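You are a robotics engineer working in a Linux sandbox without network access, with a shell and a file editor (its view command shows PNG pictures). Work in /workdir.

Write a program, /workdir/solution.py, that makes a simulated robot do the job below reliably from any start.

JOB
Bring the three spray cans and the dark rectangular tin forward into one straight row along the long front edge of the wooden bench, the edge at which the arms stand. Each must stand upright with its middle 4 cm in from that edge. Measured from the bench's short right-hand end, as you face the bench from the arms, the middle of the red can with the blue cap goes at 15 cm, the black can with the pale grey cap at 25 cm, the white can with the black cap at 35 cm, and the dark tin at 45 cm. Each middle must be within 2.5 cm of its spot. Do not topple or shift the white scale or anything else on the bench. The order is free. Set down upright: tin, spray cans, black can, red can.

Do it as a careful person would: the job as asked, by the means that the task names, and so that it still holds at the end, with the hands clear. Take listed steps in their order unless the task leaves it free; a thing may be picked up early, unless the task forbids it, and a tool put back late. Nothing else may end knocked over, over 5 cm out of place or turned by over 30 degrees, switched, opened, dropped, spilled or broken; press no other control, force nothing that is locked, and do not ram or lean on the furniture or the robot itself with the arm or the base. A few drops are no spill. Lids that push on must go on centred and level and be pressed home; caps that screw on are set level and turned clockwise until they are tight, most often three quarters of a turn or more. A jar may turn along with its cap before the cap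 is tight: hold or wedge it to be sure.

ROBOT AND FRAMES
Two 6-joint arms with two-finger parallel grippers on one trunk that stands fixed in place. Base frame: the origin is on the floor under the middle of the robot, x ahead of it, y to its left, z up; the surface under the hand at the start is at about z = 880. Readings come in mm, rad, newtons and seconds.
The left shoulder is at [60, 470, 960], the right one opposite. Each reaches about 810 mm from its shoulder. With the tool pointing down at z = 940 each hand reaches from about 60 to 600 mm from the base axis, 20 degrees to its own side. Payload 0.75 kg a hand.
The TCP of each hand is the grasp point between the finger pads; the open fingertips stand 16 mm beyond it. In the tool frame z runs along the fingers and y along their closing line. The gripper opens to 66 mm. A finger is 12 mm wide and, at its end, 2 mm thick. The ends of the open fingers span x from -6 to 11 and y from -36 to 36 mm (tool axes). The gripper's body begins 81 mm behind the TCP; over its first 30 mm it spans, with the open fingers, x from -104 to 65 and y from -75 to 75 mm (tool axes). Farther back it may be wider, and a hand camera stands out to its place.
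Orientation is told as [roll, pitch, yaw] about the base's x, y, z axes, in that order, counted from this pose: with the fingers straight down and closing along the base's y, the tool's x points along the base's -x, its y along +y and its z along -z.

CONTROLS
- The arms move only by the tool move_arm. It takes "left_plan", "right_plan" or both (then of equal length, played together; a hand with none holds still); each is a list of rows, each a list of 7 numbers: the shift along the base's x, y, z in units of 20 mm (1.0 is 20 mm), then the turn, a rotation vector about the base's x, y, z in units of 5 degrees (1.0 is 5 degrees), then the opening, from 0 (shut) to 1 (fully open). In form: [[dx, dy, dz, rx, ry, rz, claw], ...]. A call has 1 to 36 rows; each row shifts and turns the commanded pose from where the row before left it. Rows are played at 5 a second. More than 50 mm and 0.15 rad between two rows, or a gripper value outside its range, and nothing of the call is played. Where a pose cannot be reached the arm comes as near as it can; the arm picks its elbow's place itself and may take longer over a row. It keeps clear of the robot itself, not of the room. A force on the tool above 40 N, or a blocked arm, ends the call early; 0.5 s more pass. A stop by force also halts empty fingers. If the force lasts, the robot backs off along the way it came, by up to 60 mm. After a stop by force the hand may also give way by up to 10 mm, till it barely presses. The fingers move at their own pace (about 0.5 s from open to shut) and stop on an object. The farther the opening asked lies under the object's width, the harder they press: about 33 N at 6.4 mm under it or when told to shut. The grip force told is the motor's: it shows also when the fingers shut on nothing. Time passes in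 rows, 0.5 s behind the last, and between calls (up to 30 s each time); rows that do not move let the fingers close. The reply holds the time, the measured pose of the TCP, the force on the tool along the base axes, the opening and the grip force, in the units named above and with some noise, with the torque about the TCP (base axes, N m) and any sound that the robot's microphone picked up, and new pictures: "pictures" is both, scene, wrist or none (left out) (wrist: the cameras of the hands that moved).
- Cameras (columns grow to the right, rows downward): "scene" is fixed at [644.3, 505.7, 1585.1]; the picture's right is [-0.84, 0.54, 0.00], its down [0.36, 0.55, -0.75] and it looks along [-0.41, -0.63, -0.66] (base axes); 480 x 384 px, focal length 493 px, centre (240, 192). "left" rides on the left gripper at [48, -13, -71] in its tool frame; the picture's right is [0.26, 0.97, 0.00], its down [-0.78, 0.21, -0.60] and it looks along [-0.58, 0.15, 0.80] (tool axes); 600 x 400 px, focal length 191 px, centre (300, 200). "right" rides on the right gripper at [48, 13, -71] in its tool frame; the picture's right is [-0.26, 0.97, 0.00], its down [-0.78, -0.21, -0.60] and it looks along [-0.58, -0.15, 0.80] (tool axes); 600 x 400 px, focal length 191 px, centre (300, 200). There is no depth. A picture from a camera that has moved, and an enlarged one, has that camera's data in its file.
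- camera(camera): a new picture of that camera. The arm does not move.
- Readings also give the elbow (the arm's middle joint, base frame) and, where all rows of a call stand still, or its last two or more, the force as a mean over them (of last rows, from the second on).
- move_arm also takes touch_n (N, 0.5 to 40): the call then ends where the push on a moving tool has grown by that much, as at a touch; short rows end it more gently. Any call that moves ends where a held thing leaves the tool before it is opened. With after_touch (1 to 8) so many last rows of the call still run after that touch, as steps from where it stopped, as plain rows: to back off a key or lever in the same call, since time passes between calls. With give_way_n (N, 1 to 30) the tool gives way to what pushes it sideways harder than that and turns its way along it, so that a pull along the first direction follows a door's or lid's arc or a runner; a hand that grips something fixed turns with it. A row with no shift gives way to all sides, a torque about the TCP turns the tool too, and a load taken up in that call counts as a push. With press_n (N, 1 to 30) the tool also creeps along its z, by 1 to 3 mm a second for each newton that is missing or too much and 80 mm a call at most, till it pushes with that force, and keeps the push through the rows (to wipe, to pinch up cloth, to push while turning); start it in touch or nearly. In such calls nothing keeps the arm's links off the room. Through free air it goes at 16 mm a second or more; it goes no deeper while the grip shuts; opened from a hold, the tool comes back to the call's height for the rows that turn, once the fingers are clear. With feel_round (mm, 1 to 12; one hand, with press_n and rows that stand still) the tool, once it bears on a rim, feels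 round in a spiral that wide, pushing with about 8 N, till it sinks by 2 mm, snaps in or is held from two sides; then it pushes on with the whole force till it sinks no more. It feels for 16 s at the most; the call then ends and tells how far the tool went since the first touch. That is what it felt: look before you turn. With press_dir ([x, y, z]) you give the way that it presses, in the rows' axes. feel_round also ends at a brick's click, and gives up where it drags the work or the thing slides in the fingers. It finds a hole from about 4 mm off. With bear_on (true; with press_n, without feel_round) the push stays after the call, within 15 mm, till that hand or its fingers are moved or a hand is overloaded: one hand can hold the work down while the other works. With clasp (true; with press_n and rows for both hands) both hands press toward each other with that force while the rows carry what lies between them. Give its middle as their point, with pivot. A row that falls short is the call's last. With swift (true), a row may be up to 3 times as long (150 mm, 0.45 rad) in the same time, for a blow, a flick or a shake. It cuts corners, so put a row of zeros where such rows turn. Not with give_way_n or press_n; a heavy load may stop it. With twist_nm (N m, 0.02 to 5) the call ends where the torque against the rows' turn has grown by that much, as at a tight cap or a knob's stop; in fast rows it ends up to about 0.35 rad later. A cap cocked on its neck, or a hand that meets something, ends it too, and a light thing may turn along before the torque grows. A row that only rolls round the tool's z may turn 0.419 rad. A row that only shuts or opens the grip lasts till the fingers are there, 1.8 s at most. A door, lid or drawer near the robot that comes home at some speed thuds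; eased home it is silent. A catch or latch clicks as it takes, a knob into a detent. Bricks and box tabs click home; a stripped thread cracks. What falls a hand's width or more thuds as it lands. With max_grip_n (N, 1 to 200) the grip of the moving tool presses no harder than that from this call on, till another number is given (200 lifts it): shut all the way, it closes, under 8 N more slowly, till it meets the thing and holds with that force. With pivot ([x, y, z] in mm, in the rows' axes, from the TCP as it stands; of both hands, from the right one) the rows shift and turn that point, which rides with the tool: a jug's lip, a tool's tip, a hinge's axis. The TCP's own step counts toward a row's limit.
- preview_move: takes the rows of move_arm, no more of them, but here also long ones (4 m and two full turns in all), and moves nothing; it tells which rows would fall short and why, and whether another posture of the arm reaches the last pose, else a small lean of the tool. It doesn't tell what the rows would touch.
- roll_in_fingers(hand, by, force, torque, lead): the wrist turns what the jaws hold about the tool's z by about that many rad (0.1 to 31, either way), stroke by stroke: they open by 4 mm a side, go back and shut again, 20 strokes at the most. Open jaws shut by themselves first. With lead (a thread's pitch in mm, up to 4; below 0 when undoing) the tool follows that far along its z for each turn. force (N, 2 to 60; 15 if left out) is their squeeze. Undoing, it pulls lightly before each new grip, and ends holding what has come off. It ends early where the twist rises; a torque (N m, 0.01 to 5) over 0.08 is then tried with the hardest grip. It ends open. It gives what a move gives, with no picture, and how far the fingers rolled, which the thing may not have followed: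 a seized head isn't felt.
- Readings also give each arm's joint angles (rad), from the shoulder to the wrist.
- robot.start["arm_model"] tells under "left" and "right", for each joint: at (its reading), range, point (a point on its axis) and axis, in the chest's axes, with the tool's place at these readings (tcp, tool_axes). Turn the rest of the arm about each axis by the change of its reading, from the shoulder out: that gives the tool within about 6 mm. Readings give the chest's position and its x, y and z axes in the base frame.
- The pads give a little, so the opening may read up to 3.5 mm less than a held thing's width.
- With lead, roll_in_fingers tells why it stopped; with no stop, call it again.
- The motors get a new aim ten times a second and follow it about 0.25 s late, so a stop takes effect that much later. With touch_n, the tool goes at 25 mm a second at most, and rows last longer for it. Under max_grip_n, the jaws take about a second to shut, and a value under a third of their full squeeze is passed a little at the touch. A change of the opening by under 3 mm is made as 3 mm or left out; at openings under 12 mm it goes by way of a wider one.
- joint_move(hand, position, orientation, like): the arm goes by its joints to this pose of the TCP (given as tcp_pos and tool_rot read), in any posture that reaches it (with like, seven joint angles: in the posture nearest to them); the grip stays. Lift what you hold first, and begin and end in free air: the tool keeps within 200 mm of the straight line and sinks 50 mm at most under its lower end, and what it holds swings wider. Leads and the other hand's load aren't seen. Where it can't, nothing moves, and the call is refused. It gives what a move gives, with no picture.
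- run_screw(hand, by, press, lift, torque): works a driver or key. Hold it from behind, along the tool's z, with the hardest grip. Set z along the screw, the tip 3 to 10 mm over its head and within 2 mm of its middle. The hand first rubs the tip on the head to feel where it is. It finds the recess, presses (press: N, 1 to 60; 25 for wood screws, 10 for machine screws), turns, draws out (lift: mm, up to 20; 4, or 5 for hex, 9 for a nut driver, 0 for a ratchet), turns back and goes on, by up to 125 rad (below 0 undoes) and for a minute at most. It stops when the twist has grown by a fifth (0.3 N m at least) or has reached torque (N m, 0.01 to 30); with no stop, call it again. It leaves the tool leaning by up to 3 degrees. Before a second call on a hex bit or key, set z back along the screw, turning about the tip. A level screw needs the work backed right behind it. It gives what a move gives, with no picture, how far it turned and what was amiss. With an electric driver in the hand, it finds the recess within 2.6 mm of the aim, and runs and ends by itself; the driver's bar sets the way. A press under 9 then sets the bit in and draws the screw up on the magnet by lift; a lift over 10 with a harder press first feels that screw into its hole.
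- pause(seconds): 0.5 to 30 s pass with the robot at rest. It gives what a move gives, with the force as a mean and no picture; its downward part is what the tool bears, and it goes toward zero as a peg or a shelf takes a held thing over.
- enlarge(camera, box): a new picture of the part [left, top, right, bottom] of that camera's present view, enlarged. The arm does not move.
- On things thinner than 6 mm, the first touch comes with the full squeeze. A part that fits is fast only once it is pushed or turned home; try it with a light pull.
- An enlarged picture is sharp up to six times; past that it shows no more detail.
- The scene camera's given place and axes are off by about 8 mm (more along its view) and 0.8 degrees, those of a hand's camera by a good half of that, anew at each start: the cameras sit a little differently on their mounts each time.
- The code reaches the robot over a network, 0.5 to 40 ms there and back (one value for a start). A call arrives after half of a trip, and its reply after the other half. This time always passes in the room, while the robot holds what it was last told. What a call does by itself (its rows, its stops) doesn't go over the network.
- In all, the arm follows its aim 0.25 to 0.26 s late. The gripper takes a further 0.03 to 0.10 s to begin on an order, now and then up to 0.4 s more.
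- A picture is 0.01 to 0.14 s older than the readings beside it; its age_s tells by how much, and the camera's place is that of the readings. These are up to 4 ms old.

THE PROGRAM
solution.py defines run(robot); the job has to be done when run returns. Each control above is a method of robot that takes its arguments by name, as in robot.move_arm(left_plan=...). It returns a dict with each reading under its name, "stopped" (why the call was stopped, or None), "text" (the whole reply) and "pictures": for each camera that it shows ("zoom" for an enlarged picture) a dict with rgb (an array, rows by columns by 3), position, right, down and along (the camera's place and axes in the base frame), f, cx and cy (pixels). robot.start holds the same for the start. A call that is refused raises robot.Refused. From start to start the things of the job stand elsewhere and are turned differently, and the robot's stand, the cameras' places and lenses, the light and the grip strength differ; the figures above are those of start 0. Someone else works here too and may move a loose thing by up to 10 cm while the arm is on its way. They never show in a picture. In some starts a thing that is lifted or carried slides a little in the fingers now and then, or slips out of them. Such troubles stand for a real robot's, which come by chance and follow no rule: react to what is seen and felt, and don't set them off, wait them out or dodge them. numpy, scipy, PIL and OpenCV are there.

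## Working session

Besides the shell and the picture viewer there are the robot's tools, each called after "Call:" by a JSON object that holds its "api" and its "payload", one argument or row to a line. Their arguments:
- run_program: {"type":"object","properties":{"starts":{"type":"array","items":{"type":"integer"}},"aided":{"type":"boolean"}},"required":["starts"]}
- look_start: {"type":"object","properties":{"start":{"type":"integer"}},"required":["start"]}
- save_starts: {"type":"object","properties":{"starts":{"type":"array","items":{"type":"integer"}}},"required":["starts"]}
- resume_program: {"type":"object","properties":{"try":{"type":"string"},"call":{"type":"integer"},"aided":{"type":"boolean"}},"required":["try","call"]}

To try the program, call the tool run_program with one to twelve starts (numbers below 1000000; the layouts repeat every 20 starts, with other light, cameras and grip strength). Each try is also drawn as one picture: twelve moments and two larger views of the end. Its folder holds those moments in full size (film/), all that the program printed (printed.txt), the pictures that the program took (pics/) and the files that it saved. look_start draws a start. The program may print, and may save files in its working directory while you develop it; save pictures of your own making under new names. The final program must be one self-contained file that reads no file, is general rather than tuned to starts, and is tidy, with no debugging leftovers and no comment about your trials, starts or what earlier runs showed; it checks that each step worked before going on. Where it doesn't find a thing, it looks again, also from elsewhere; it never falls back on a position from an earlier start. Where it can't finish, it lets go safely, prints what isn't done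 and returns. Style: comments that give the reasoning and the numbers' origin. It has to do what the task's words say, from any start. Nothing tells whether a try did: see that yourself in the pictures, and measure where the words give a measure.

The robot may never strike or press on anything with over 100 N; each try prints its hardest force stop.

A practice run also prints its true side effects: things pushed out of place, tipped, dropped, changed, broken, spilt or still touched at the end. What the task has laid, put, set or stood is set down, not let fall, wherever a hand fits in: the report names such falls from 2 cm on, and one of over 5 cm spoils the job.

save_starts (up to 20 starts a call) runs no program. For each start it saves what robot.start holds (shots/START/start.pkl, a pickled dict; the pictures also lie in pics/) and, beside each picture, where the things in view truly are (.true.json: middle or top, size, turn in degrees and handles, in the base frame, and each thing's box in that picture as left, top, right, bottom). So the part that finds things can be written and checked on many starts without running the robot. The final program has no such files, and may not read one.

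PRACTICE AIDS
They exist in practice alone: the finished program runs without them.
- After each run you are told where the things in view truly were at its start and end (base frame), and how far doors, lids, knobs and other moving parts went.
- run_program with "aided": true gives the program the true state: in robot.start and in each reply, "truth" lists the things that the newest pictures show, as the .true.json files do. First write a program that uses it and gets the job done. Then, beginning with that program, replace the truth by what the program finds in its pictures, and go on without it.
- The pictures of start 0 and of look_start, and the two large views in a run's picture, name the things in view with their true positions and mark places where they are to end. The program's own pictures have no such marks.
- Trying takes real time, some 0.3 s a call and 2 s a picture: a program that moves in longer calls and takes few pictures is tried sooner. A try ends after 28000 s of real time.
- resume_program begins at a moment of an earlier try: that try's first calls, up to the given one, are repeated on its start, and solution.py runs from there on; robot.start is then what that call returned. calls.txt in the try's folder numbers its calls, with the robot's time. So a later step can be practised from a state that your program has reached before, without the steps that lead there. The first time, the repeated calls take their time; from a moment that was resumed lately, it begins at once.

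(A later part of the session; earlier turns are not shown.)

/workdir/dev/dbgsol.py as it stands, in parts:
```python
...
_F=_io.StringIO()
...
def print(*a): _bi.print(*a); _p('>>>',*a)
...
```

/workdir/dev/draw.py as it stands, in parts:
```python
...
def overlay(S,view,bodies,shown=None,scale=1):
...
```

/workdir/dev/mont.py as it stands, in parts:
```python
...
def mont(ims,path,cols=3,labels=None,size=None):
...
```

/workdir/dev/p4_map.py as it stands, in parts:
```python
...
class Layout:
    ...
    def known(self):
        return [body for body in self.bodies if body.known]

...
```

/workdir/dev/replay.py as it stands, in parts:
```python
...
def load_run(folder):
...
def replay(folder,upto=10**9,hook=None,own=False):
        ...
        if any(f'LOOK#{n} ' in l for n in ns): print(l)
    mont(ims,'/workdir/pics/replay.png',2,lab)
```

Call:
{"api": "run_program", "payload": {
  "starts": [1,2,3,5,7,11],
  "aided": true
}}

```text
start 1: the program ran to its end; ended at 266 s after 234 calls; force stops 0; side effects: none; picture: runs/008_start1/film.png
truly, at the start (base frame, mm): chalk line tin middle [381.0, 250.0, 937.0], turned -100.0 degrees; primer spray can middle [440.0, -72.0, 975.0], turned -134.0 degrees; cutting oil can middle [487.0, -198.0, 970.0], turned -119.0 degrees; leak finder can middle [411.0, -254.0, 965.0], turned 12.0 degrees; scale tare button middle [425.0, 20.0, 919.0], slid to -0.0 (shut 0.0, open 4.0); parts scale middle [500.0, 80.0, 900.0], turned -90.0 degrees; outlet tester middle [624.0, 280.0, 1020.0], turned -90.0 degrees
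truly, at the end (base frame, mm): chalk line tin middle [294.0, 93.0, 937.0], turned -97.0 degrees; island north edge top [330.0, 800.0, 880.0], turned 90.0 degrees; primer spray can middle [290.0, 1.0, 975.0], turned -134.0 degrees; cutting oil can middle [293.0, -96.0, 970.0], turned -124.0 degrees; leak finder can middle [288.0, -199.0, 965.0], turned 13.0 degrees; ground fault test button middle [641.0, 428.0, 1025.0], slid to -0.0 (shut 0.0, open 4.0); ground fault reset button middle [641.0, 392.0, 1025.0], slid to -0.0 (shut 0.0, open 4.0); print button middle [458.0, 755.0, 934.0], slid to -0.0 (shut 0.0, open 4.0); label printer plug middle [636.0, 620.0, 1020.0], turned -90.0 degrees; outlet tester middle [624.0, 280.0, 1020.0], turned -90.0 degrees; label printer cord middle [565.0, 644.0, 918.0]
truly, parts that move: scale tare button slides from 0 (shut) to 4 (open) mm: -0 at the start, -0 to -0 on the way, -0 at the end; ground fault reset button slides from 0 (shut) to 4 (open) mm: -0 at the start, -0 to -0 on the way, -0 at the end; ground fault test button slides from 0 (shut) to 4 (open) mm: -0 at the start, -0 to -0 on the way, -0 at the end; print button slides from 0 (shut) to 4 (open) mm: -0 at the start, -0 to -0 on the way, -0 at the end; fuses drawer slides from 0 (shut) to 270 (open) mm: 0 at the start, 0 to 0 on the way, 0 at the end; test pump lever turns from 0 (shut) to 28 (open) degrees: -0 at the start, -0 to -0 on the way, -0 at the end
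Planning anew: the scale is not where it was.
Planning anew: the scale is not where it was.
Planning anew: the black can has slid in the fingers.
Done: the red can stands 1 mm from its spot.
Done: the black can stands 6 mm from its spot.
Done: the white can stands 2 mm from its spot.
Done: the tin stands 7 mm from its spot.

start 2: the program ran to its end; ended at 253 s after 223 calls; force stops 0; side effects: none; picture: runs/008_start2/film.png
truly, at the start (base frame, mm): chalk line tin middle [364.0, 226.0, 937.0], turned 88.0 degrees; primer spray can middle [402.0, -174.0, 975.0], turned 77.0 degrees; cutting oil can middle [480.0, -261.0, 970.0], turned -161.0 degrees; leak finder can middle [402.0, -337.0, 965.0], turned -77.0 degrees; scale tare button middle [425.0, -30.0, 919.0], slid to -0.0 (shut 0.0, open 4.0); parts scale middle [500.0, 30.0, 900.0], turned -90.0 degrees; outlet tester middle [624.0, 230.0, 1020.0], turned -90.0 degrees
truly, at the end (base frame, mm): chalk line tin middle [292.0, 48.0, 937.0], turned 87.0 degrees; island north edge top [330.0, 750.0, 880.0], turned 90.0 degrees; primer spray can middle [291.0, -47.0, 975.0], turned 77.0 degrees; cutting oil can middle [287.0, -149.0, 970.0], turned -161.0 degrees; leak finder can middle [291.0, -247.0, 965.0], turned -77.0 degrees; print button middle [458.0, 705.0, 934.0], slid to -0.0 (shut 0.0, open 4.0); label printer plug middle [636.0, 570.0, 1020.0], turned -90.0 degrees; label printer cord middle [565.0, 594.0, 918.0]; ground fault test button middle [641.0, 378.0, 1025.0], slid to -0.0 (shut 0.0, open 4.0); ground fault reset button middle [641.0, 342.0, 1025.0], slid to -0.0 (shut 0.0, open 4.0); label printer lid middle [528.0, 750.0, 964.0], turned to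 -0.0 degrees (shut 0.0, open 95.0)
truly, parts that move: scale tare button slides from 0 (shut) to 4 (open) mm: -0 at the start, -0 to -0 on the way, -0 at the end; ground fault reset button slides from 0 (shut) to 4 (open) mm: -0 at the start, -0 to -0 on the way, -0 at the end; fuses drawer slides from 0 (shut) to 270 (open) mm: 0 at the start, 0 to 0 on the way, 0 at the end; print button slides from 0 (shut) to 4 (open) mm: -0 at the start, -0 to -0 on the way, -0 at the end; test pump lever turns from 0 (shut) to 28 (open) degrees: -0 at the start, -0 to -0 on the way, -0 at the end; ground fault test button slides from 0 (shut) to 4 (open) mm: -0 at the start, -0 to -0 on the way, -0 at the end; label printer lid turns from 0 (shut) to 95 (open) degrees: -0 at the start, -0 to -0 on the way, -0 at the end
Planning anew: the scale is not where it was.
Planning anew: the scale is not where it was.
Planning anew: the scale is not where it was.
Planning anew: the scale is not where it was.
Planning anew: the scale is not where it was.
Planning anew: the scale is not where it was.
Done: the red can stands 2 mm from its spot.
Done: the black can stands 3 mm from its spot.
Done: the white can stands 2 mm from its spot.
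Done: the tin stands 2 mm from its spot.

start 3: the program ran to its end; ended at 488 s after 406 calls; force stops 0; side effects: none; picture: runs/008_start3/film.png
truly, at the start (base frame, mm): chalk line tin middle [433.0, 317.0, 937.0], turned 173.0 degrees; island north edge top [380.0, 850.0, 880.0], turned 90.0 degrees; primer spray can middle [456.0, -62.0, 975.0], turned -89.0 degrees; cutting oil can middle [540.0, -130.0, 970.0], turned 90.0 degrees; leak finder can middle [467.0, -168.0, 965.0], turned 26.0 degrees; scale tare button middle [475.0, 70.0, 919.0], slid to -0.0 (shut 0.0, open 4.0); parts scale middle [550.0, 130.0, 900.0], turned -90.0 degrees
truly, at the end (base frame, mm): chalk line tin middle [344.0, 146.0, 937.0], turned 98.0 degrees; island north edge top [380.0, 850.0, 880.0], turned 90.0 degrees; primer spray can middle [341.0, 56.0, 975.0], turned -88.0 degrees; cutting oil can middle [342.0, -46.0, 970.0], turned 90.0 degrees; leak finder can middle [342.0, -148.0, 965.0], turned 26.0 degrees
truly, parts that move: scale tare button slides from 0 (shut) to 4 (open) mm: -0 at the start, -0 to -0 on the way, -0 at the end; ground fault reset button slides from 0 (shut) to 4 (open) mm: -0 at the start, -0 to -0 on the way, -0 at the end; ground fault test button slides from 0 (shut) to 4 (open) mm: -0 at the start, -0 to -0 on the way, -0 at the end; fuses drawer slides from 0 (shut) to 270 (open) mm: 0 at the start, 0 to 0 on the way, 0 at the end; test pump lever turns from 0 (shut) to 28 (open) degrees: -0 at the start, -0 to -0 on the way, -0 at the end
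Planning anew: the scale is not where it was.
Planning anew: the scale is not where it was.
Planning anew: the black can has slid in the fingers.
Planning anew: the black can is not seen well.
Planning anew: the black can is not seen well.
Planning anew: the black can is not seen well.
Planning anew: the black can is not seen well.
Planning anew: the black can is not seen well.
Planning anew: the black can is not seen well.
Planning anew: the black can is not seen well.
Planning anew: the black can is not seen well.
Planning anew: the black can is not seen well.
Planning anew: the right arm stopped: out of reach.
Done: the red can stands 1 mm from its spot.
Done: the black can stands 3 mm from its spot.
Done: the white can stands 5 mm from its spot.
Done: the tin stands 5 mm from its spot.

start 5: the program ran to its end; ended at 171 s after 153 calls; force stops 0; side effects: none; picture: runs/008_start5/film.png
truly, at the start (base frame, mm): chalk line tin middle [396.0, 179.0, 937.0], turned -84.0 degrees; primer spray can middle [400.0, -121.0, 975.0], turned 133.0 degrees; cutting oil can middle [485.0, -197.0, 970.0], turned 88.0 degrees; leak finder can middle [421.0, -325.0, 965.0], turned -30.0 degrees; scale tare button middle [425.0, -30.0, 919.0], slid to -0.0 (shut 0.0, open 4.0); parts scale middle [500.0, 30.0, 900.0], turned -90.0 degrees; outlet tester middle [624.0, 230.0, 1020.0], turned -90.0 degrees
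truly, at the end (base frame, mm): chalk line tin middle [294.0, 41.0, 937.0], turned -85.0 degrees; island north edge top [330.0, 750.0, 880.0], turned 90.0 degrees; primer spray can middle [290.0, -53.0, 975.0], turned 133.0 degrees; cutting oil can middle [282.0, -147.0, 970.0], turned 89.0 degrees; leak finder can middle [291.0, -249.0, 965.0], turned -30.0 degrees; print button middle [458.0, 705.0, 934.0], slid to -0.0 (shut 0.0, open 4.0); label printer plug middle [636.0, 570.0, 1020.0], turned -90.0 degrees; ground fault test button middle [641.0, 378.0, 1025.0], slid to -0.0 (shut 0.0, open 4.0); label printer cord middle [565.0, 594.0, 918.0]; ground fault reset button middle [641.0, 342.0, 1025.0], slid to -0.0 (shut 0.0, open 4.0)
truly, parts that move: scale tare button slides from 0 (shut) to 4 (open) mm: -0 at the start, -0 to -0 on the way, -0 at the end; ground fault reset button slides from 0 (shut) to 4 (open) mm: -0 at the start, -0 to -0 on the way, -0 at the end; ground fault test button slides from 0 (shut) to 4 (open) mm: -0 at the start, -0 to -0 on the way, -0 at the end; test pump lever turns from 0 (shut) to 28 (open) degrees: -0 at the start, -0 to -0 on the way, -0 at the end; print button slides from 0 (shut) to 4 (open) mm: -0 at the start, -0 to -0 on the way, -0 at the end
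Done: the red can stands 1 mm from its spot.
Done: the black can stands 9 mm from its spot.
Done: the white can stands 3 mm from its spot.
Done: the tin stands 8 mm from its spot.

start 7: the program ran to its end; ended at 187 s after 166 calls; force stops 0; side effects: none; picture: runs/008_start7/film.png
truly, at the start (base frame, mm): chalk line tin middle [433.0, 293.0, 937.0], turned 101.0 degrees; island north edge top [380.0, 850.0, 880.0], turned 90.0 degrees; primer spray can middle [469.0, -11.0, 975.0], turned 5.0 degrees; cutting oil can middle [498.0, -130.0, 970.0], turned 176.0 degrees; leak finder can middle [469.0, -253.0, 965.0], turned 124.0 degrees; print button middle [508.0, 805.0, 934.0], slid to -0.0 (shut 0.0, open 4.0); label printer lid middle [578.0, 850.0, 964.0], turned to -0.0 degrees (shut 0.0, open 95.0); label printer middle [528.0, 850.0, 920.0], turned -90.0 degrees; label printer cord middle [615.0, 694.0, 918.0]; scale tare button middle [475.0, 70.0, 919.0], slid to -0.0 (shut 0.0, open 4.0); label printer plug middle [686.0, 670.0, 1020.0], turned -90.0 degrees; new label tape cassette middle [500.0, 985.0, 890.0], turned -90.0 degrees; moisture meter switch middle [415.0, 1053.0, 914.0], turned to -0.0 degrees (shut 0.0, open 50.0); moisture meter middle [373.0, 1050.0, 894.0], turned -180.0 degrees; parts scale middle [550.0, 130.0, 900.0], turned -90.0 degrees
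truly, at the end (base frame, mm): chalk line tin middle [343.0, 141.0, 937.0], turned 87.0 degrees; island north edge top [380.0, 850.0, 880.0], turned 90.0 degrees; primer spray can middle [343.0, 46.0, 975.0], turned 5.0 degrees; cutting oil can middle [339.0, -52.0, 970.0], turned -169.0 degrees; leak finder can middle [340.0, -150.0, 965.0], turned 123.0 degrees
truly, parts that move: print button slides from 0 (shut) to 4 (open) mm: -0 at the start, -0 to -0 on the way, -0 at the end; label printer lid turns from 0 (shut) to 95 (open) degrees: -0 at the start, -0 to -0 on the way, -0 at the end; scale tare button slides from 0 (shut) to 4 (open) mm: -0 at the start, -0 to -0 on the way, -0 at the end; moisture meter switch turns from 0 (shut) to 50 (open) degrees: -0 at the start, -0 to -0 on the way, -0 at the end; ground fault reset button slides from 0 (shut) to 4 (open) mm: -0 at the start, -0 to -0 on the way, -0 at the end; ground fault test button slides from 0 (shut) to 4 (open) mm: -0 at the start, -0 to -0 on the way, -0 at the end; fuses drawer slides from 0 (shut) to 270 (open) mm: 0 at the start, 0 to 0 on the way, 0 at the end
Not done: the red can was not found standing on the bench.
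Done: the black can stands 3 mm from its spot.
Done: the white can stands 4 mm from its spot.
Done: the tin stands 6 mm from its spot.

start 11: the program ran to its end; ended at 202 s after 180 calls; force stops 0; side effects: none; picture: runs/008_start11/film.png
truly, at the start (base frame, mm): chalk line tin middle [385.0, 305.0, 937.0], turned -90.0 degrees; primer spray can middle [415.0, -52.0, 975.0], turned -180.0 degrees; cutting oil can middle [482.0, -139.0, 970.0], turned -92.0 degrees; leak finder can middle [440.0, -212.0, 965.0], turned -63.0 degrees; scale tare button middle [425.0, 70.0, 919.0], slid to -0.0 (shut 0.0, open 4.0); parts scale middle [500.0, 130.0, 900.0], turned -90.0 degrees; outlet tester middle [624.0, 330.0, 1020.0], turned -90.0 degrees
truly, at the end (base frame, mm): chalk line tin middle [296.0, 148.0, 937.0], turned -90.0 degrees; island north edge top [330.0, 850.0, 880.0], turned 90.0 degrees; primer spray can middle [292.0, 53.0, 975.0], turned 179.0 degrees; cutting oil can middle [289.0, -52.0, 970.0], turned -56.0 degrees; leak finder can middle [289.0, -150.0, 965.0], turned -62.0 degrees; ground fault test button middle [641.0, 478.0, 1025.0], slid to -0.0 (shut 0.0, open 4.0); ground fault reset button middle [641.0, 442.0, 1025.0], slid to -0.0 (shut 0.0, open 4.0); outlet tester middle [624.0, 330.0, 1020.0], turned -90.0 degrees
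truly, parts that move: scale tare button slides from 0 (shut) to 4 (open) mm: -0 at the start, -0 to -0 on the way, -0 at the end; ground fault reset button slides from 0 (shut) to 4 (open) mm: -0 at the start, -0 to -0 on the way, -0 at the end; ground fault test button slides from 0 (shut) to 4 (open) mm: -0 at the start, -0 to -0 on the way, -0 at the end; test pump lever turns from 0 (shut) to 28 (open) degrees: -0 at the start, -0 to -0 on the way, -0 at the end
Planning anew: the black can has slid in the fingers.
Done: the red can stands 2 mm from its spot.
Done: the black can stands 3 mm from its spot.
Done: the white can stands 3 mm from its spot.
Done: the tin stands 7 mm from its spot.
```

```bash
cd /workdir; for s in 1 2 3 11; do echo == $s; grep -B2 ">>> Planning" runs/008_start$s/dbg.txt | grep -v "^   #" | grep -v "^--" | cut -c1-200 | head -24; done; echo == 7; tail -12 runs/008_start7/dbg.txt | cut -c1-200
```

```text
== 1
 LOOK#139 2v b0.77 red 0.71[-4,-3,0] bla 0.71[-2,-3,0] whi 0.81[-2,-2,0] tin 0.72[-2,-1,0] sca 0.73[-2,19,1] drift [1,-1,1,0,0,0] 0.2s
>>> Planning anew: the scale is not where it was.
 LOOK#169 2v b0.81 red 0.44[-4,-3,0] bla 0.73[-4,-3,0] whi 0.82[-3,-1,0] tin 0.72[-2,0,0] sca 0.86[-2,-3,0] drift [2,-1,0,0,1,0] 0.2s
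>>> Planning anew: the scale is not where it was.
 LOOK#199 2v b0.88 red 0.75[-4,-3,0] bla 0.76[-4,-3,0] whi 0.82[-4,-2,0] tin 0.72[-3,0,0] sca 0.86[-2,-3,0] drift [1,1,-1,0,0,0] 0.2s
>>> Planning anew: the black can has slid in the fingers.
== 2
 LOOK#124 1v b0.00 red 0.70[-1,-2,0] bla 0.52[-2,-2,0] whi 0.56[-3,-1,0] tin 0.00[-3,-1,0] sca 0.60[7,8,0] drift [-1,-2,0,0,0,0] 1.1s
>>> Planning anew: the scale is not where it was.
 LOOK#128 2v b0.80 red 0.75[0,-2,0] bla 0.77[-2,-3,0] whi 0.73[-3,-2,0] tin 0.75[-3,-1,0] sca 0.69[0,1,1] drift [1,1,0,0,0,0] 0.2s
>>> Planning anew: the scale is not where it was.
 LOOK#134 1v b0.67 red 0.76[0,-1,0] bla 0.60[-2,-2,0] whi 0.59[-3,-2,0] tin 0.00[-3,-1,0] sca 0.66[8,45,0] drift [-1,0,0,0,0,0] 0.8s
>>> Planning anew: the scale is not where it was.
 LOOK#137 2v b0.80 red 0.75[0,-1,0] bla 0.77[-2,-3,0] whi 0.76[-3,-3,0] tin 0.73[-3,-1,0] sca 0.70[-2,-1,0] drift [0,1,0,0,0,0] 1.2s
>>> Planning anew: the scale is not where it was.
 LOOK#161 2v b0.79 red 0.75[0,-2,0] bla 0.79[-2,-3,0] whi 0.77[-3,-3,0] tin 0.73[-3,-1,0] sca 0.70[-1,-1,0] drift [1,-1,1,1,0,1] 1.3s
>>> Planning anew: the scale is not where it was.
 LOOK#185 2v b0.90 red 0.77[0,-2,0] bla 0.73[-1,-3,0] whi 0.79[-3,-3,0] tin 0.73[-3,-1,0] sca 0.69[-1,0,0] drift [0,-1,1,0,0,0] 1.3s
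>>> Planning anew: the scale is not where it was.
== 3
 LOOK#119 1v b0.00 red 0.00[-3,-1,0] bla 0.75[-1,-1,0] whi 0.00[-1,0,0] tin 0.00[0,1,0] sca 0.58[-136,15,0] drift [0,0,0,0,0,0] 0.4s
>>> Planning anew: the scale is not where it was.
 LOOK#123 2v b0.80 red 0.78[-3,-1,0] bla 0.82[-1,-2,0] whi 0.72[-1,0,0] tin 0.83[0,1,0] sca 0.88[1,-1,1] drift [0,0,0,0,-1,1] 1.0s
>>> Planning anew: the scale is not where it was.
 LOOK#156 2v b0.78 red 0.67[-3,0,0] bla 0.77[-2,-1,0] whi 0.84[-1,0,0] tin 0.84[0,1,0] sca 0.90[1,-1,1] drift [0,0,-1,0,0,0] 1.1s
>>> Planning anew: the black can has slid in the fingers.
 LOOK#165 1v b0.74 red 0.00[-3,0,0] bla 0.54[-3,0,0] whi 0.74[-1,1,0] tin 0.00[0,1,0] sca 0.69[-1,-1,1] drift [0,0,0,0,0,0] 0.4s
>>> Planning anew: the black can is not seen well.
 LOOK#188 1v b0.74 red 0.00[-3,-1,0] bla 0.53[-3,0,0] whi 0.74[-1,1,0] tin 0.07[-1,1,0] sca 0.70[-1,-1,1] drift [0,0,0,0,0,0] 0.4s
>>> Planning anew: the black can is not seen well.
 LOOK#209 1v b0.76 red 0.00[-3,0,0] bla 0.54[-3,0,0] whi 0.72[-1,1,0] tin 0.00[-1,1,0] sca 0.65[-1,-1,1] drift [0,0,0,0,0,0] 0.4s
>>> Planning anew: the black can is not seen well.
 LOOK#227 1v b0.75 red 0.00[-3,-1,0] bla 0.55[-3,0,0] whi 0.70[-1,0,0] tin 0.07[-1,1,0] sca 0.68[-1,-1,1] drift [0,0,0,0,0,0] 0.4s
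>>> Planning anew: the black can is not seen well.
 LOOK#248 1v b0.75 red 0.00[-3,-1,0] bla 0.55[-3,0,0] whi 0.74[-1,0,0] tin 0.08[-1,1,0] sca 0.68[-1,-1,1] drift [1,1,0,0,0,0] 0.4s
>>> Planning anew: the black can is not seen well.
 LOOK#268 1v b0.78 red 0.00[-3,-1,0] bla 0.52[-3,0,0] whi 0.73[-1,0,0] tin 0.00[-1,1,0] sca 0.69[-1,-2,1] drift [0,0,0,0,0,0] 0.4s
>>> Planning anew: the black can is not seen well.
 LOOK#285 1v b0.76 red 0.00[-3,-1,0] bla 0.53[-3,0,0] whi 0.74[-1,0,0] tin 0.00[-1,1,0] sca 0.65[-1,-1,1] drift [0,0,0,0,0,0] 0.4s
>>> Planning anew: the black can is not seen well.
 LOOK#304 1v b0.75 red 0.00[-3,-1,0] bla 0.55[-3,0,0] whi 0.72[-1,1,0] tin 0.00[-1,1,0] sca 0.69[-1,-1,1] drift [0,0,0,0,0,0] 0.4s
>>> Planning anew: the black can is not seen well.
 LOOK#324 1v b0.75 red 0.00[-3,-1,0] bla 0.54[-3,0,0] whi 0.70[-1,0,0] tin 0.08[-1,1,0] sca 0.67[-1,-2,1] drift [0,0,0,0,0,0] 0.3s
>>> Planning anew: the black can is not seen well.
== 11
 LOOK#110 2v b0.78 red 0.81[-1,-2,0] bla 0.80[-2,-2,0] whi 0.78[-3,-3,0] tin 0.72[-1,-2,0] sca 0.87[-2,-1,1] drift [-1,1,0,0,0,0] 0.2s
>>> Planning anew: the black can has slid in the fingers.
== 7
 LOOK#157 3v b0.00 red 0.00[-1,1,0] bla 0.00[-1,2,0] whi 0.43[-1,2,0] tin 0.67[-1,4,0] sca 0.88[0,4,1] drift [3,0,1,0,0,0] [3,1,0,0,1,0] 0.2s
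   #158 t178.0 l n9 d[16,239,0] at[454,392,1176] F[7,-1,0] w65.9  
   #159 t180.2 r n8 d[-23,220,-1] at[408,-36,1188] F[-7,-11,-5] w65.9  
 LOOK#162 3v b0.80 red 0.55[-1,0,0] bla 0.69[-1,1,0] whi 0.70[-1,2,0] tin 0.19[-1,4,0] sca 0.74[-1,3,1] drift [0,2,0,0,1,0] [2,-3,-1,0,-1,0] 0.2s
   #163 t184.4 r n16 d[-159,-443,0] at[252,-477,1192] F[7,1,8] w65.9  
   #164 t186.5 l n8 d[-200,72,0] at[251,466,1190] F[7,-2,7] w65.9  
 LOOK#165 1v b0.78 red 0.55[-1,0,0] bla 0.69[-2,1,0] whi 0.68[-1,1,0] tin 0.61[-1,4,0] sca 0.72[1,4,1] drift 0.1s
 LOOK#166 1v b0.69 red? 0.55 bla 0.71[-1,1,0] whi 0.68[-1,1,0] tin 0.61[-1,4,0] sca 0.72[1,5,1] drift 0.2s
>>> Not done: the red can was not found standing on the bench.
>>> Done: the black can stands 3 mm from its spot.
>>> Done: the white can stands 4 mm from its spot.
>>> Done: the tin stands 6 mm from its spot.
```

```bash
cd /workdir/dev; cat > show.py <<'EOF'
# show.py run:n[:view] ... -> overlays
import sys,numpy as np
from replay import *; from draw import overlay; from mont import mont
from collections import defaultdict
want=defaultdict(list)
for a in sys.argv[1:]:
    if a=='own': continue
    r,*x=a.split(':'); want[r].append(tuple(map(int,x)))
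ims=[];lab=[]
for r,ws in want.items():
    def hook(S,L,views,n):
        for w in ws:
            if w[0]==n:
                for k,v in enumerate(views):
                    if len(w)==1 or w[1]==k: ims.append(overlay(S,v,L.bodies,L.known(),1.5)); lab.append(f'{r} {n}')
    S=replay('/workdir/runs/'+r,max(w[0] for w in ws),hook,own='own' in sys.argv)
    for l in S._F.getvalue().split('\n'):
        if any(f'LOOK#{w[0]} ' in l for w in ws): print(r,l)
mont(ims,'/workdir/pics/replay.png',2,lab)
EOF
export OMP_NUM_THREADS=1 OPENBLAS_NUM_THREADS=1; python show.py own 008_start3:156:0 008_start3:165 008_start7:157:0 008_start7:162:0 008_start7:165 008_start11:110:0 | grep LOOK; grep -B14 -A12 -m1 "has slid" ../runs/008_start11/dbg.txt | cut -c1-180
```

```text
008_start3  LOOK#156 2v b0.78 red 0.67[-3,0,0] bla 0.77[-2,-1,0] whi 0.84[-1,0,0] tin 0.84[0,1,0] sca 0.90[1,-1,1] drift [0,0,-1,0,0,0] 1.2s
008_start3  LOOK#165 1v b0.74 red 0.00[-3,0,0] bla 0.54[-3,0,0] whi 0.74[-1,1,0] tin 0.00[0,1,0] sca 0.69[-1,-1,1] drift [0,0,0,0,0,0] 0.4s
008_start7  LOOK#157 3v b0.00 red 0.00[-1,1,0] bla 0.00[-1,2,0] whi 0.43[-1,2,0] tin 0.67[-1,4,0] sca 0.88[0,4,1] drift [3,0,1,0,0,0] [3,1,0,0,1,0] 0.2s
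008_start7  LOOK#162 3v b0.80 red 0.55[-1,0,0] bla 0.69[-1,1,0] whi 0.70[-1,2,0] tin 0.19[-1,4,0] sca 0.74[-1,3,1] drift [0,2,0,0,1,0] [2,-3,-1,0,-1,0] 0.2s
008_start7  LOOK#165 1v b0.78 red 0.55[-1,0,0] bla 0.69[-2,1,0] whi 0.68[-1,1,0] tin 0.61[-1,4,0] sca 0.72[1,4,1] drift 0.1s
008_start11  LOOK#110 2v b0.78 red 0.81[-1,-2,0] bla 0.80[-2,-2,0] whi 0.78[-3,-3,0] tin 0.72[-1,-2,0] sca 0.87[-2,-1,1] drift [-1,1,0,0,0,0] 0.2s
   #94 t112.4 r n3 d[0,1,5] at[483,-138,1059] F[-7,-11,-10] w50.6  
 LOOK#96 2v b0.77 red 0.92[-1,-3,0] bla 0.84[-2,-3,-1]z14/15 whi 0.77[-3,-2,0] tin 0.70[-2,-2,0] sca 0.87[-2,-1,1] drift [0,0,0,0,0,0] 0.2s
   #97 t114.8 r n8 d[-38,20,1] at[448,-116,1054] F[12,22,1] w50.6  
 LOOK#98 1v b0.00 red 0.80[-1,-3,0] bla 0.74[-2,-3,0]z10/10 whi 0.00[-3,-2,0] tin 0.00[-2,-2,0] sca 0.00[-2,-1,1] drift [0,0,0,0,0,0] 0.1s
   #99 t117.3 r n9 d[-41,17,5] at[406,-99,1062] F[10,20,0] w50.6  
 LOOK#101 2v b0.73 red 0.79[-1,-2,0] bla 0.75[-2,-3,2]L1/1z20/18 whi 0.72[-3,-2,0] tin 0.72[-2,-2,0] sca 0.88[-2,-1,1] drift [0,0,0,0,0,0] 0.2s
   #102 t119.8 r n8 d[-38,19,-5] at[368,-80,1059] F[9,19,0] w50.6  
 LOOK#103 1v b0.00 red 0.74[-1,-2,0] bla 0.39[-2,-2,4]L2/1z21/16 whi 0.00[-3,-2,0] tin 0.00[-2,-2,0] sca 0.83[-3,-2,1] drift [0,1,0,0,0,0] 0.1s
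   #104 t121.7 r n5 d[1,0,-13] at[367,-81,1051] F[5,13,2] w50.6  
   #105 t123.8 r n8 d[0,0,0] at[368,-81,1044] F[6,15,8] w50.5 {'press_n': 4, 'press_dir': [0, 0, -1]} 
 LOOK#106 1v b0.00 red 0.71[-1,-2,0] bla 0.47[2,-1,26]L3/1z26/0 whi 0.00[-3,-2,0] tin 0.00[-2,-2,0] sca 0.85[-3,-2,1] drift [0,0,0,0,0,0] 0.1s
   #107 t125.8 r n3 d[0,0,0] at[368,-81,1044] F[-1,-2,-2] w65.5  
   #108 t128.4 r n10 d[-76,-10,64] at[293,-90,1093] F[2,0,-8] w65.5  
 LOOK#110 2v b0.78 red 0.81[-1,-2,0] bla 0.80[-2,-2,0] whi 0.78[-3,-3,0] tin 0.72[-1,-2,0] sca 0.87[-2,-1,1] drift [-1,1,0,0,0,0] 0.2s
>>> Planning anew: the black can has slid in the fingers.
PLAN black can right cost 0.3 tilt 25 az 45->45 way [[365, -86], [288, -51]] bench [ 248.4 -301.5  880. ]
   #111 t131.9 r n10 d[46,-17,30] at[336,-109,1137] F[-10,-12,-12] w65.5  
 LOOK#113 2v b0.87 red 0.82[-2,-2,0] bla 0.81[-2,-3,0] whi 0.89[-3,-1,0] tin 0.72[-1,-2,0] sca 0.88[-2,-1,1] drift [-2,2,3,2,0,1] 0.2s
   #114 t134.0 r n6 d[14,10,-49] at[350,-98,1093] F[1,2,7] w65.5  
   #115 t135.2 r n3 d[2,1,-4] at[354,-99,1089] F[4,2,8] w65.5  
   #116 t136.3 r n3 d[-2,2,0] at[353,-97,1087] F[2,1,4] w65.5  
   #117 t137.4 r n3 d[-1,0,2] at[353,-97,1087] F[-2,-4,-1] w65.5  
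   #118 t138.5 r n3 d[0,0,2] at[352,-97,1087] F[-6,-10,-9] w65.5  
 LOOK#119 1v b0.71 red 0.77[-2,-2,0] bla 0.75[-2,-3,0] whi 0.83[-3,-2,0] tin 0.00[-1,-2,0] sca 0.60[-3,-1,1] drift [0,0,0,0,0,0] 0.1s
   #120 t140.3 r n5 d[9,9,-23] at[359,-87,1070] F[1,2,6] w65.5  
 LOOK#121 1v b0.29 red 0.70[-2,-2,0] bla 0.68[-3,-3,0] whi 0.78[-3,-2,0] tin 0.00[-1,-2,0] sca 0.56[-3,-1,1] drift [0,0,0,0,0,0] 0.1s
   #122 t142.3 r n6 d[11,7,-33] at[369,-80,1037] F[0,1,7] w65.5  
```

View /workdir/pics/replay.png

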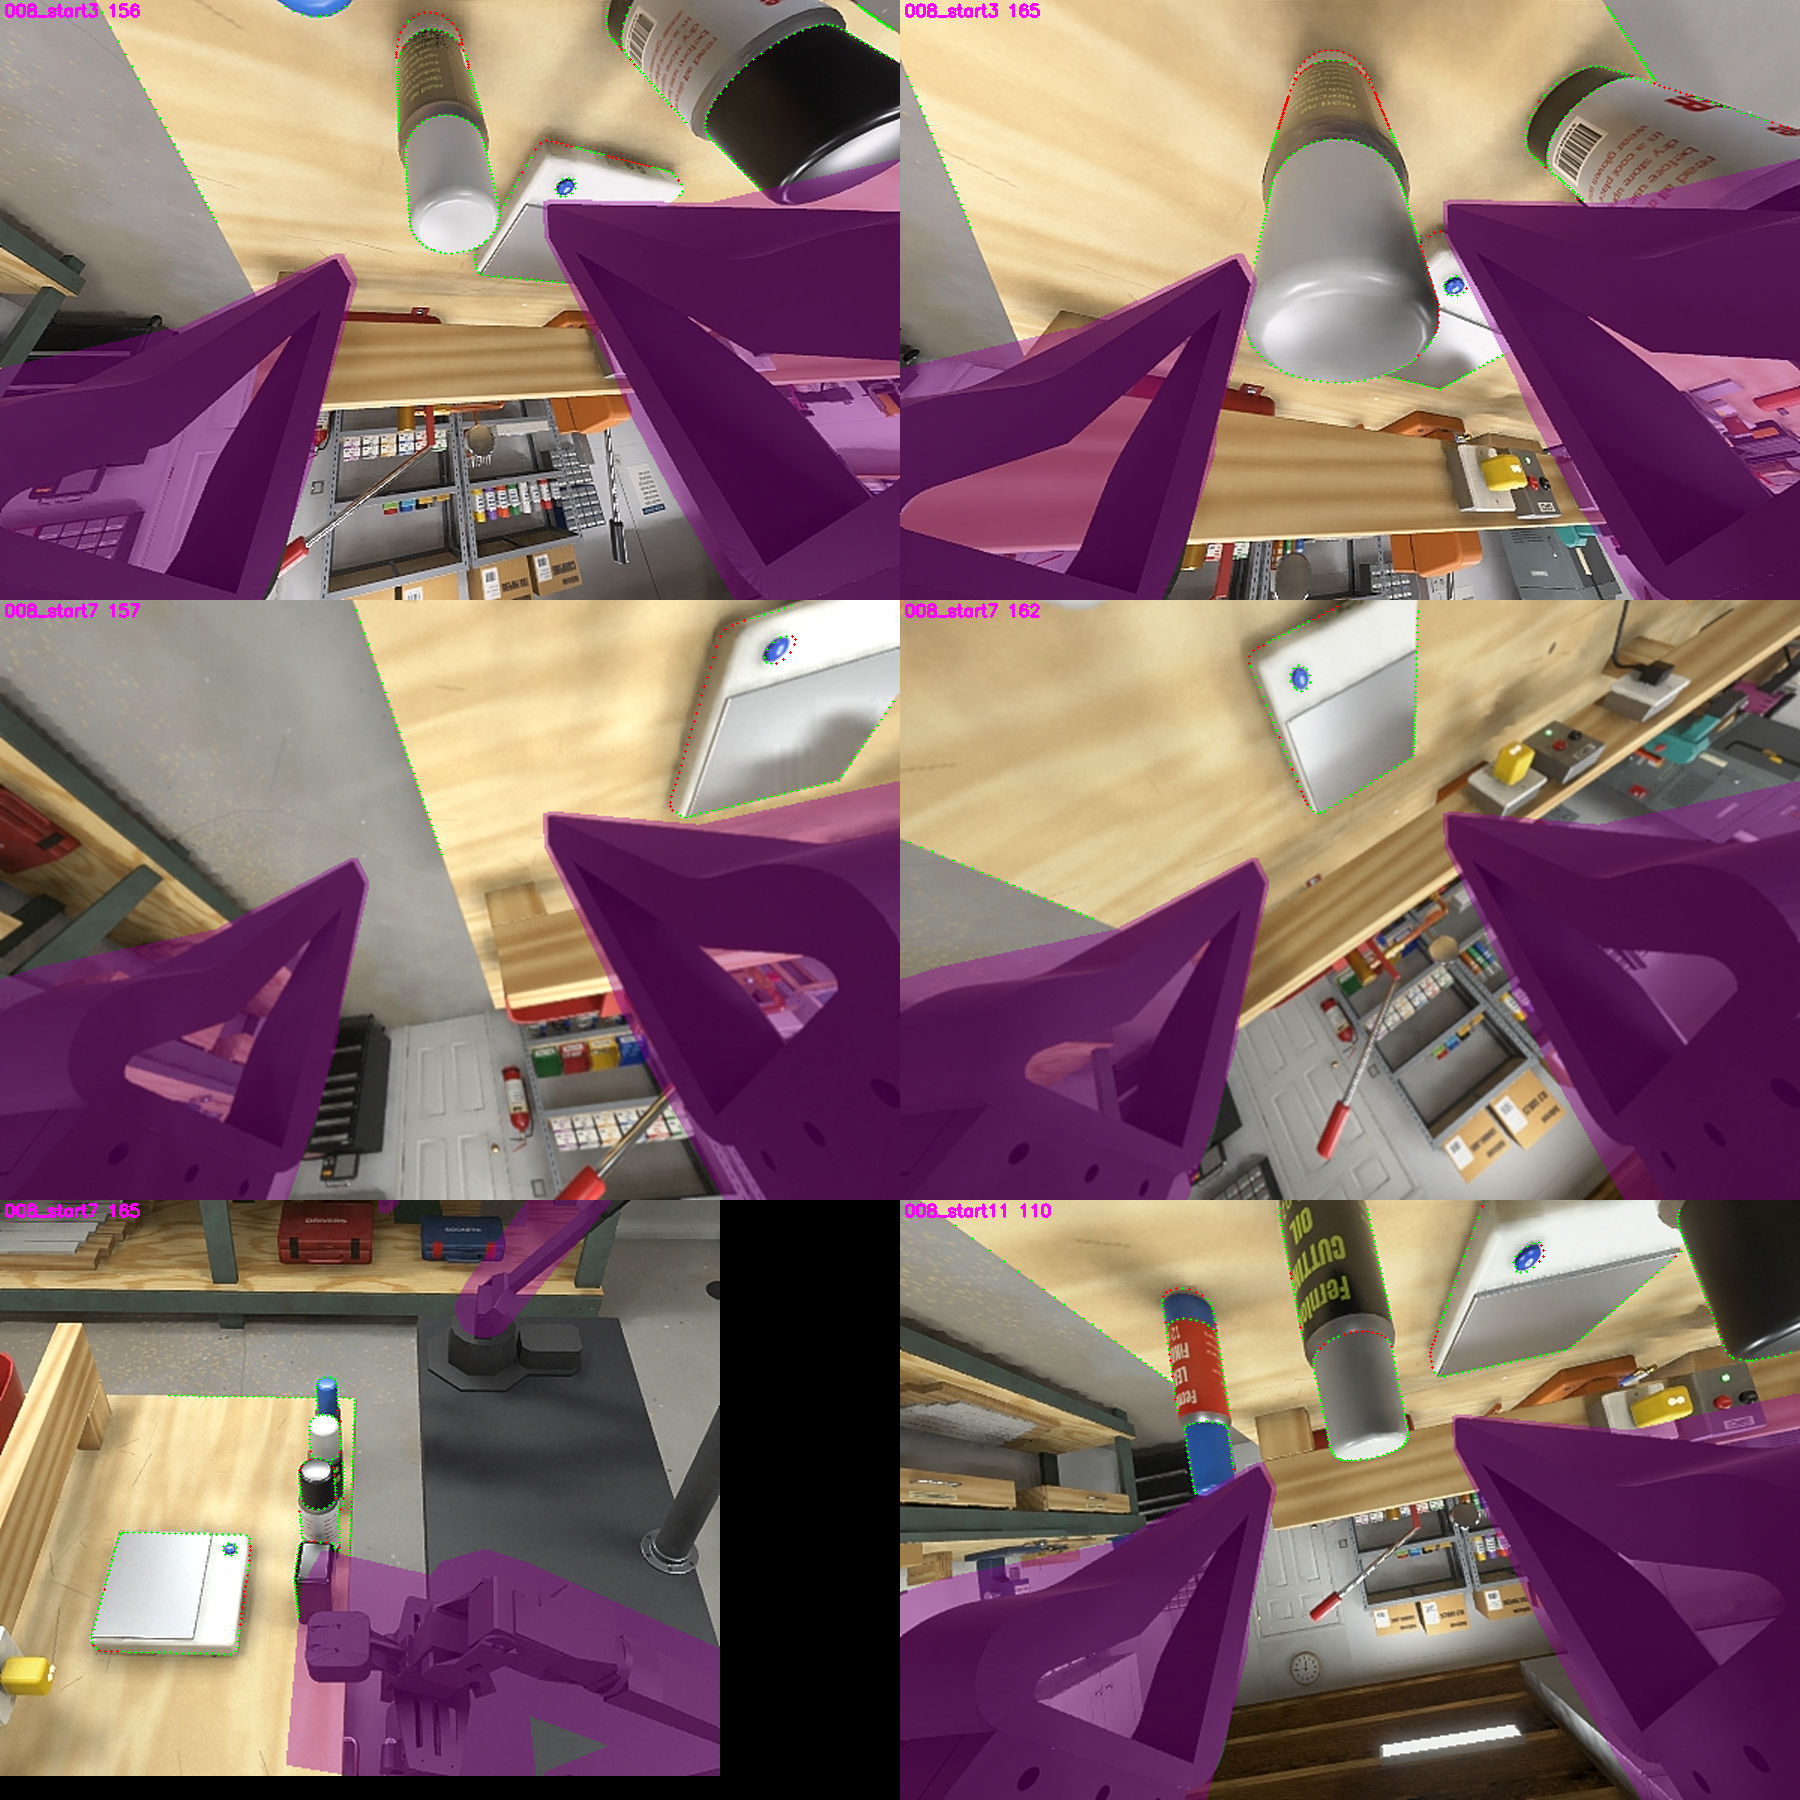

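```bash
cd /workdir/dev; for s in 1 3; do grep -B14 -m1 "has slid" ../runs/008_start$s/dbg.txt | grep LOOK | cut -c1-180; done; grep -B22 -A1 "out of reach" ../runs/008_start3/dbg.txt | cut -c1-220 | tail -22
```

```text
 LOOK#187 2v b0.76 red 0.00[-4,-3,0] bla 0.62[-4,-3,1]L3/1z13/12 whi 0.81[-4,-1,0] tin 0.74[-2,0,0] sca 0.86[-2,-3,0] drift [0,0,0,0,0,0] 0.2s
 LOOK#189 1v b0.60 red 0.00[-4,-3,0] bla 0.64[0,-2,1]L3/3z16/15 whi 0.71[-4,-1,0] tin 0.00[-2,0,0] sca 0.57[-2,-3,0] drift [1,1,0,0,0,0] 0.1s
 LOOK#192 2v b0.82 red 0.55[-5,-4,0] bla 0.50[-1,-1,8]L2/6z16/8 whi 0.79[-4,-2,0] tin 0.72[-2,0,0] sca 0.86[-2,-3,0] drift [1,-1,1,0,0,0] 0.2s
 LOOK#195 1v b0.79 red 0.48[-4,-4,0] bla 0.54[0,0,7]L6/6z10/2 whi 0.69[-4,-1,0] tin 0.37[-3,0,0] sca 0.50[-2,-4,0] drift [-1,0,0,0,0,0] 0.3s
 LOOK#199 2v b0.88 red 0.75[-4,-3,0] bla 0.76[-4,-3,0] whi 0.82[-4,-2,0] tin 0.72[-3,0,0] sca 0.86[-2,-3,0] drift [1,1,-1,0,0,0] 0.2s
 LOOK#142 2v b0.78 red 0.79[-3,-1,0] bla 0.72[-2,-2,0]L1/1z15/15 whi 0.71[-1,0,0] tin 0.83[0,1,0] sca 0.88[1,-1,1] drift [0,0,0,0,0,0] 0.2s
 LOOK#144 1v b0.00 red 0.00[-3,-1,0] bla 0.62[1,0,1]L3/1 whi 0.00[-1,0,0] tin 0.00[0,1,0] sca 0.50[2,-1,1] drift [-1,-1,0,0,0,0] 0.4s
 LOOK#147 2v b0.77 red 0.74[-3,-1,0] bla 0.67[-1,-1,0]L4/4z12/12 whi 0.72[-1,0,0] tin 0.84[-1,1,0] sca 0.88[1,-1,1] drift [-1,2,-1,0,-1,1] 0.2s
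 LOOK#149 1v b0.00 red 0.00[-3,-1,0] bla 0.50[3,3,1]L6/1z18/16 whi 0.72[-2,0,0] tin 0.00[-1,1,0] sca 0.42[3,-2,1] drift [0,1,1,0,0,0] 0.4s
 LOOK#152 1v b0.00 red 0.00[-3,-1,0] bla 0.50[3,4,1]L7/1z2/0 whi 0.76[-1,0,0] tin 0.00[-1,1,0] sca 0.60[11,26,0] drift [0,0,0,0,0,0] 0.4s
 LOOK#156 2v b0.78 red 0.67[-3,0,0] bla 0.77[-2,-1,0] whi 0.84[-1,0,0] tin 0.84[0,1,0] sca 0.90[1,-1,1] drift [0,0,-1,0,0,0] 1.1s
   #344 t412.7 r n3 d[2,2,-3] at[417,-88,1042] F[-8,-7,-10] w66.1  
   #345 t413.8 r n3 d[2,1,-4] at[418,-87,1042] F[-5,-5,-3] w66.1  
 LOOK#346 1v b0.76 red 0.00[-3,-1,0] bla 0.57[-3,0,0] whi 0.69[-1,0,0] tin 0.00[-1,0,0] sca 0.68[-1,-1,1] drift [0,0,0,0,0,0] 0.1s
   #347 t415.5 r n3 d[0,0,0] at[418,-87,1044] F[-15,-17,-5] w49.9  
   #348 t416.8 r n4 d[0,0,15] at[418,-87,1059] F[-17,-17,-13] w49.9  
 LOOK#350 2v b0.79 red 0.64[-3,-1,0] bla 0.58[-1,0,0]L2/0z17/17 whi 0.76[-1,1,0] tin 0.83[-1,0,0] sca 0.90[1,-1,1] drift [0,0,0,0,0,0] 0.3s
   #351 t419.2 r n6 d[-36,19,-2] at[385,-67,1048] F[12,14,6] w49.9  
 LOOK#352 1v b0.79 red 0.00[-3,-1,0] bla 0.62[-2,0,1]L3/3z7/6 whi 0.66[-1,1,0] tin 0.00[-1,0,0] sca 0.73[0,-1,1] drift [1,0,0,0,0,0] 0.1s
   #353 t421.5 r n6 d[-42,18,9] at[344,-47,1049] F[16,23,6] w49.9  
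 LOOK#355 2v b0.81 red 0.61[-3,0,0] bla 0.60[3,1,2]L5/1z8/6 whi 0.73[0,0,0] tin 0.84[-1,1,0] sca 0.89[1,-1,1] drift [0,-1,-1,0,0,0] 0.2s
   #356 t423.8 r n5 d[1,1,7] at[341,-50,1074] F[-14,-20,-14] w49.9  
   #357 t425.1 r n4 d[5,4,-18] at[346,-46,1056] F[-15,-21,-14] w49.9  
   #358 t426.4 r n4 d[-1,0,-11] at[347,-45,1044] F[12,17,15] w49.9  
   #359 t428.6 r n8 d[0,0,0] at[347,-45,1044] F[-1,0,0] w49.9 {'press_n': 4, 'press_dir': [0, 0, -1]} 
 LOOK#360 1v b0.81 red 0.42[-3,0,0] bla 0.58[2,5,2]L6/6z4/2 whi 0.67[-1,0,0] tin 0.00[-1,1,0] sca 0.65[0,-1,1] drift [0,0,0,0,0,0] 0.3s
   #361 t431.5 r n8 d[0,16,-1] at[347,-32,1045] F[-15,-25,-14] w49.9  
   #362 t433.6 r n8 d[0,0,0] at[348,-31,1045] F[12,19,21] w49.9 {'press_n': 4, 'press_dir': [0, 0, -1]} 
 LOOK#363 1v b0.86 red 0.61[-3,0,0] bla 0.56[2,5,1]L1/11z4/3 whi 0.62[0,0,0] tin 0.00[-1,1,0] sca 0.65[0,-1,1] drift [0,0,0,0,0,0] 0.1s
   #364 t436.4 r n3 d[0,0,0] at[348,-31,1045] F[7,10,6] w65.8  
   #365 t437.9 r n10 d[-7,-2,100] at[344,-31,1086] F[-7,-10,-4] w65.8  ['right hand out of reach, approached as far as the arm can: row 5 (row 5: the arm is stretched; short by 5.0 mm and 0.0 rad)']
>>> Planning anew: the right arm stopped: out of reach.
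   #366 t440.8 r n11 d[-4,-139,107] at[344,-163,1181] F[13,16,12] w65.8  
```

```bash
cd /workdir/dev; grep PLAN ../runs/008_start3/dbg.txt | tail -2;  python show.py own 008_start3:350 008_start3:355 008_start3:360 008_start3:363 | grep LOOK; python - <<'EOF'
from replay import *
L=load_run('../runs/008_start3')
for i in range(343,366):
    n,k,r=L[i]
    t=[t for t in r.get('truth',[]) if 'cutting' in t['name']]
    print(i,n,r.get('right_tcp_pos'),np.round(np.degrees(r['right_tool_rot']),1) if 'right_tool_rot' in r else '',[(x['centre'],x['tilt']) for x in t])
EOF
```

```text
PLAN black can right cost 5.9 tilt 12 az 45->45 way [[414, -88], [339, -49]] bench [ 296.8 -298.8  880. ]
PLAN black can right cost 3.2 tilt 12 az 60->60 way [[327, -57], [339, -49]] bench [ 296.9 -298.8  880. ]
343 camera None  [([416.0, -87.0, 970.0], 0)]
344 move_arm [417.1, -87.7, 1041.7] [ -0.4 -12.8  47.1] [([416.0, -87.0, 970.0], 0)]
345 move_arm [417.6, -87.0, 1042.1] [ -0.4 -13.   47.1] [([416.0, -87.0, 970.0], 0)]
346 camera None  [([416.0, -87.0, 970.0], 0)]
347 move_arm [418.1, -87.4, 1043.7] [ -0.4 -13.1  47. ] [([416.0, -87.0, 971.0], 0)]
348 move_arm [418.3, -87.2, 1059.2] [ -0.4 -13.1  47. ] [([416.0, -87.0, 986.0], 0)]
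349 camera None  [([416.0, -87.0, 986.0], 0)]
350 camera None  [([416.0, -87.0, 987.0], 0)]
351 move_arm [385.1, -67.4, 1048.2] [  1.4 -10.7  46.6] [([379.0, -68.0, 976.0], 3)]
352 camera None  [([379.0, -68.0, 976.0], 3)]
353 move_arm [344.3, -47.2, 1049.2] [ -0.3 -12.1  46.9] [([341.0, -48.0, 976.0], 1)]
354 camera None  [([341.0, -48.0, 976.0], 1)]
355 camera None  [([340.0, -48.0, 976.0], 1)]
356 move_arm [340.9, -50.4, 1073.8] [ 1.2 -9.8 46.9] [([334.0, -52.0, 1001.0], 4)]
357 move_arm [345.7, -46.4, 1055.7] [ 1.4 -7.4 46.8] [([337.0, -50.0, 984.0], 6)]
358 move_arm [347.1, -44.8, 1044.5] [ 1.4 -7.6 46.7] [([338.0, -49.0, 972.0], 6)]
359 move_arm [347.0, -45.1, 1044.5] [ 1.5 -8.  46.7] [([338.0, -49.0, 972.0], 6)]
360 camera None  [([338.0, -49.0, 972.0], 6)]
361 move_arm [346.9, -31.7, 1045.1] [-2.2 -3.7 46.9] [([338.0, -42.0, 973.0], 10)]
362 move_arm [347.8, -31.2, 1044.8] [-2.3 -4.3 46.8] [([338.0, -42.0, 973.0], 11)]
363 camera None  [([338.0, -42.0, 973.0], 11)]
364 move_arm [347.8, -31.2, 1044.7] [-2.3 -4.3 46.8] [([329.0, -56.0, 970.0], 1)]
365 move_arm [344.4, -31.2, 1085.6] [-2.2 -3.9 46.6] [([328.0, -57.0, 970.0], 0)]Traceback (most recent call last):
  File "/workdir/dev/show.py", line 19, in <module>
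    mont(ims,'/workdir/pics/replay.png',2,lab)
    ~~~~^^^^^^^^^^^^^^^^^^^^^^^^^^^^^^^^^^^^^^
  File "/workdir/dev/mont.py", line 5, in mont
    H=max(i.shape[0] for i in ims);W=max(i.shape[1] for i in ims)
ValueError: max() iterable argument is empty
```

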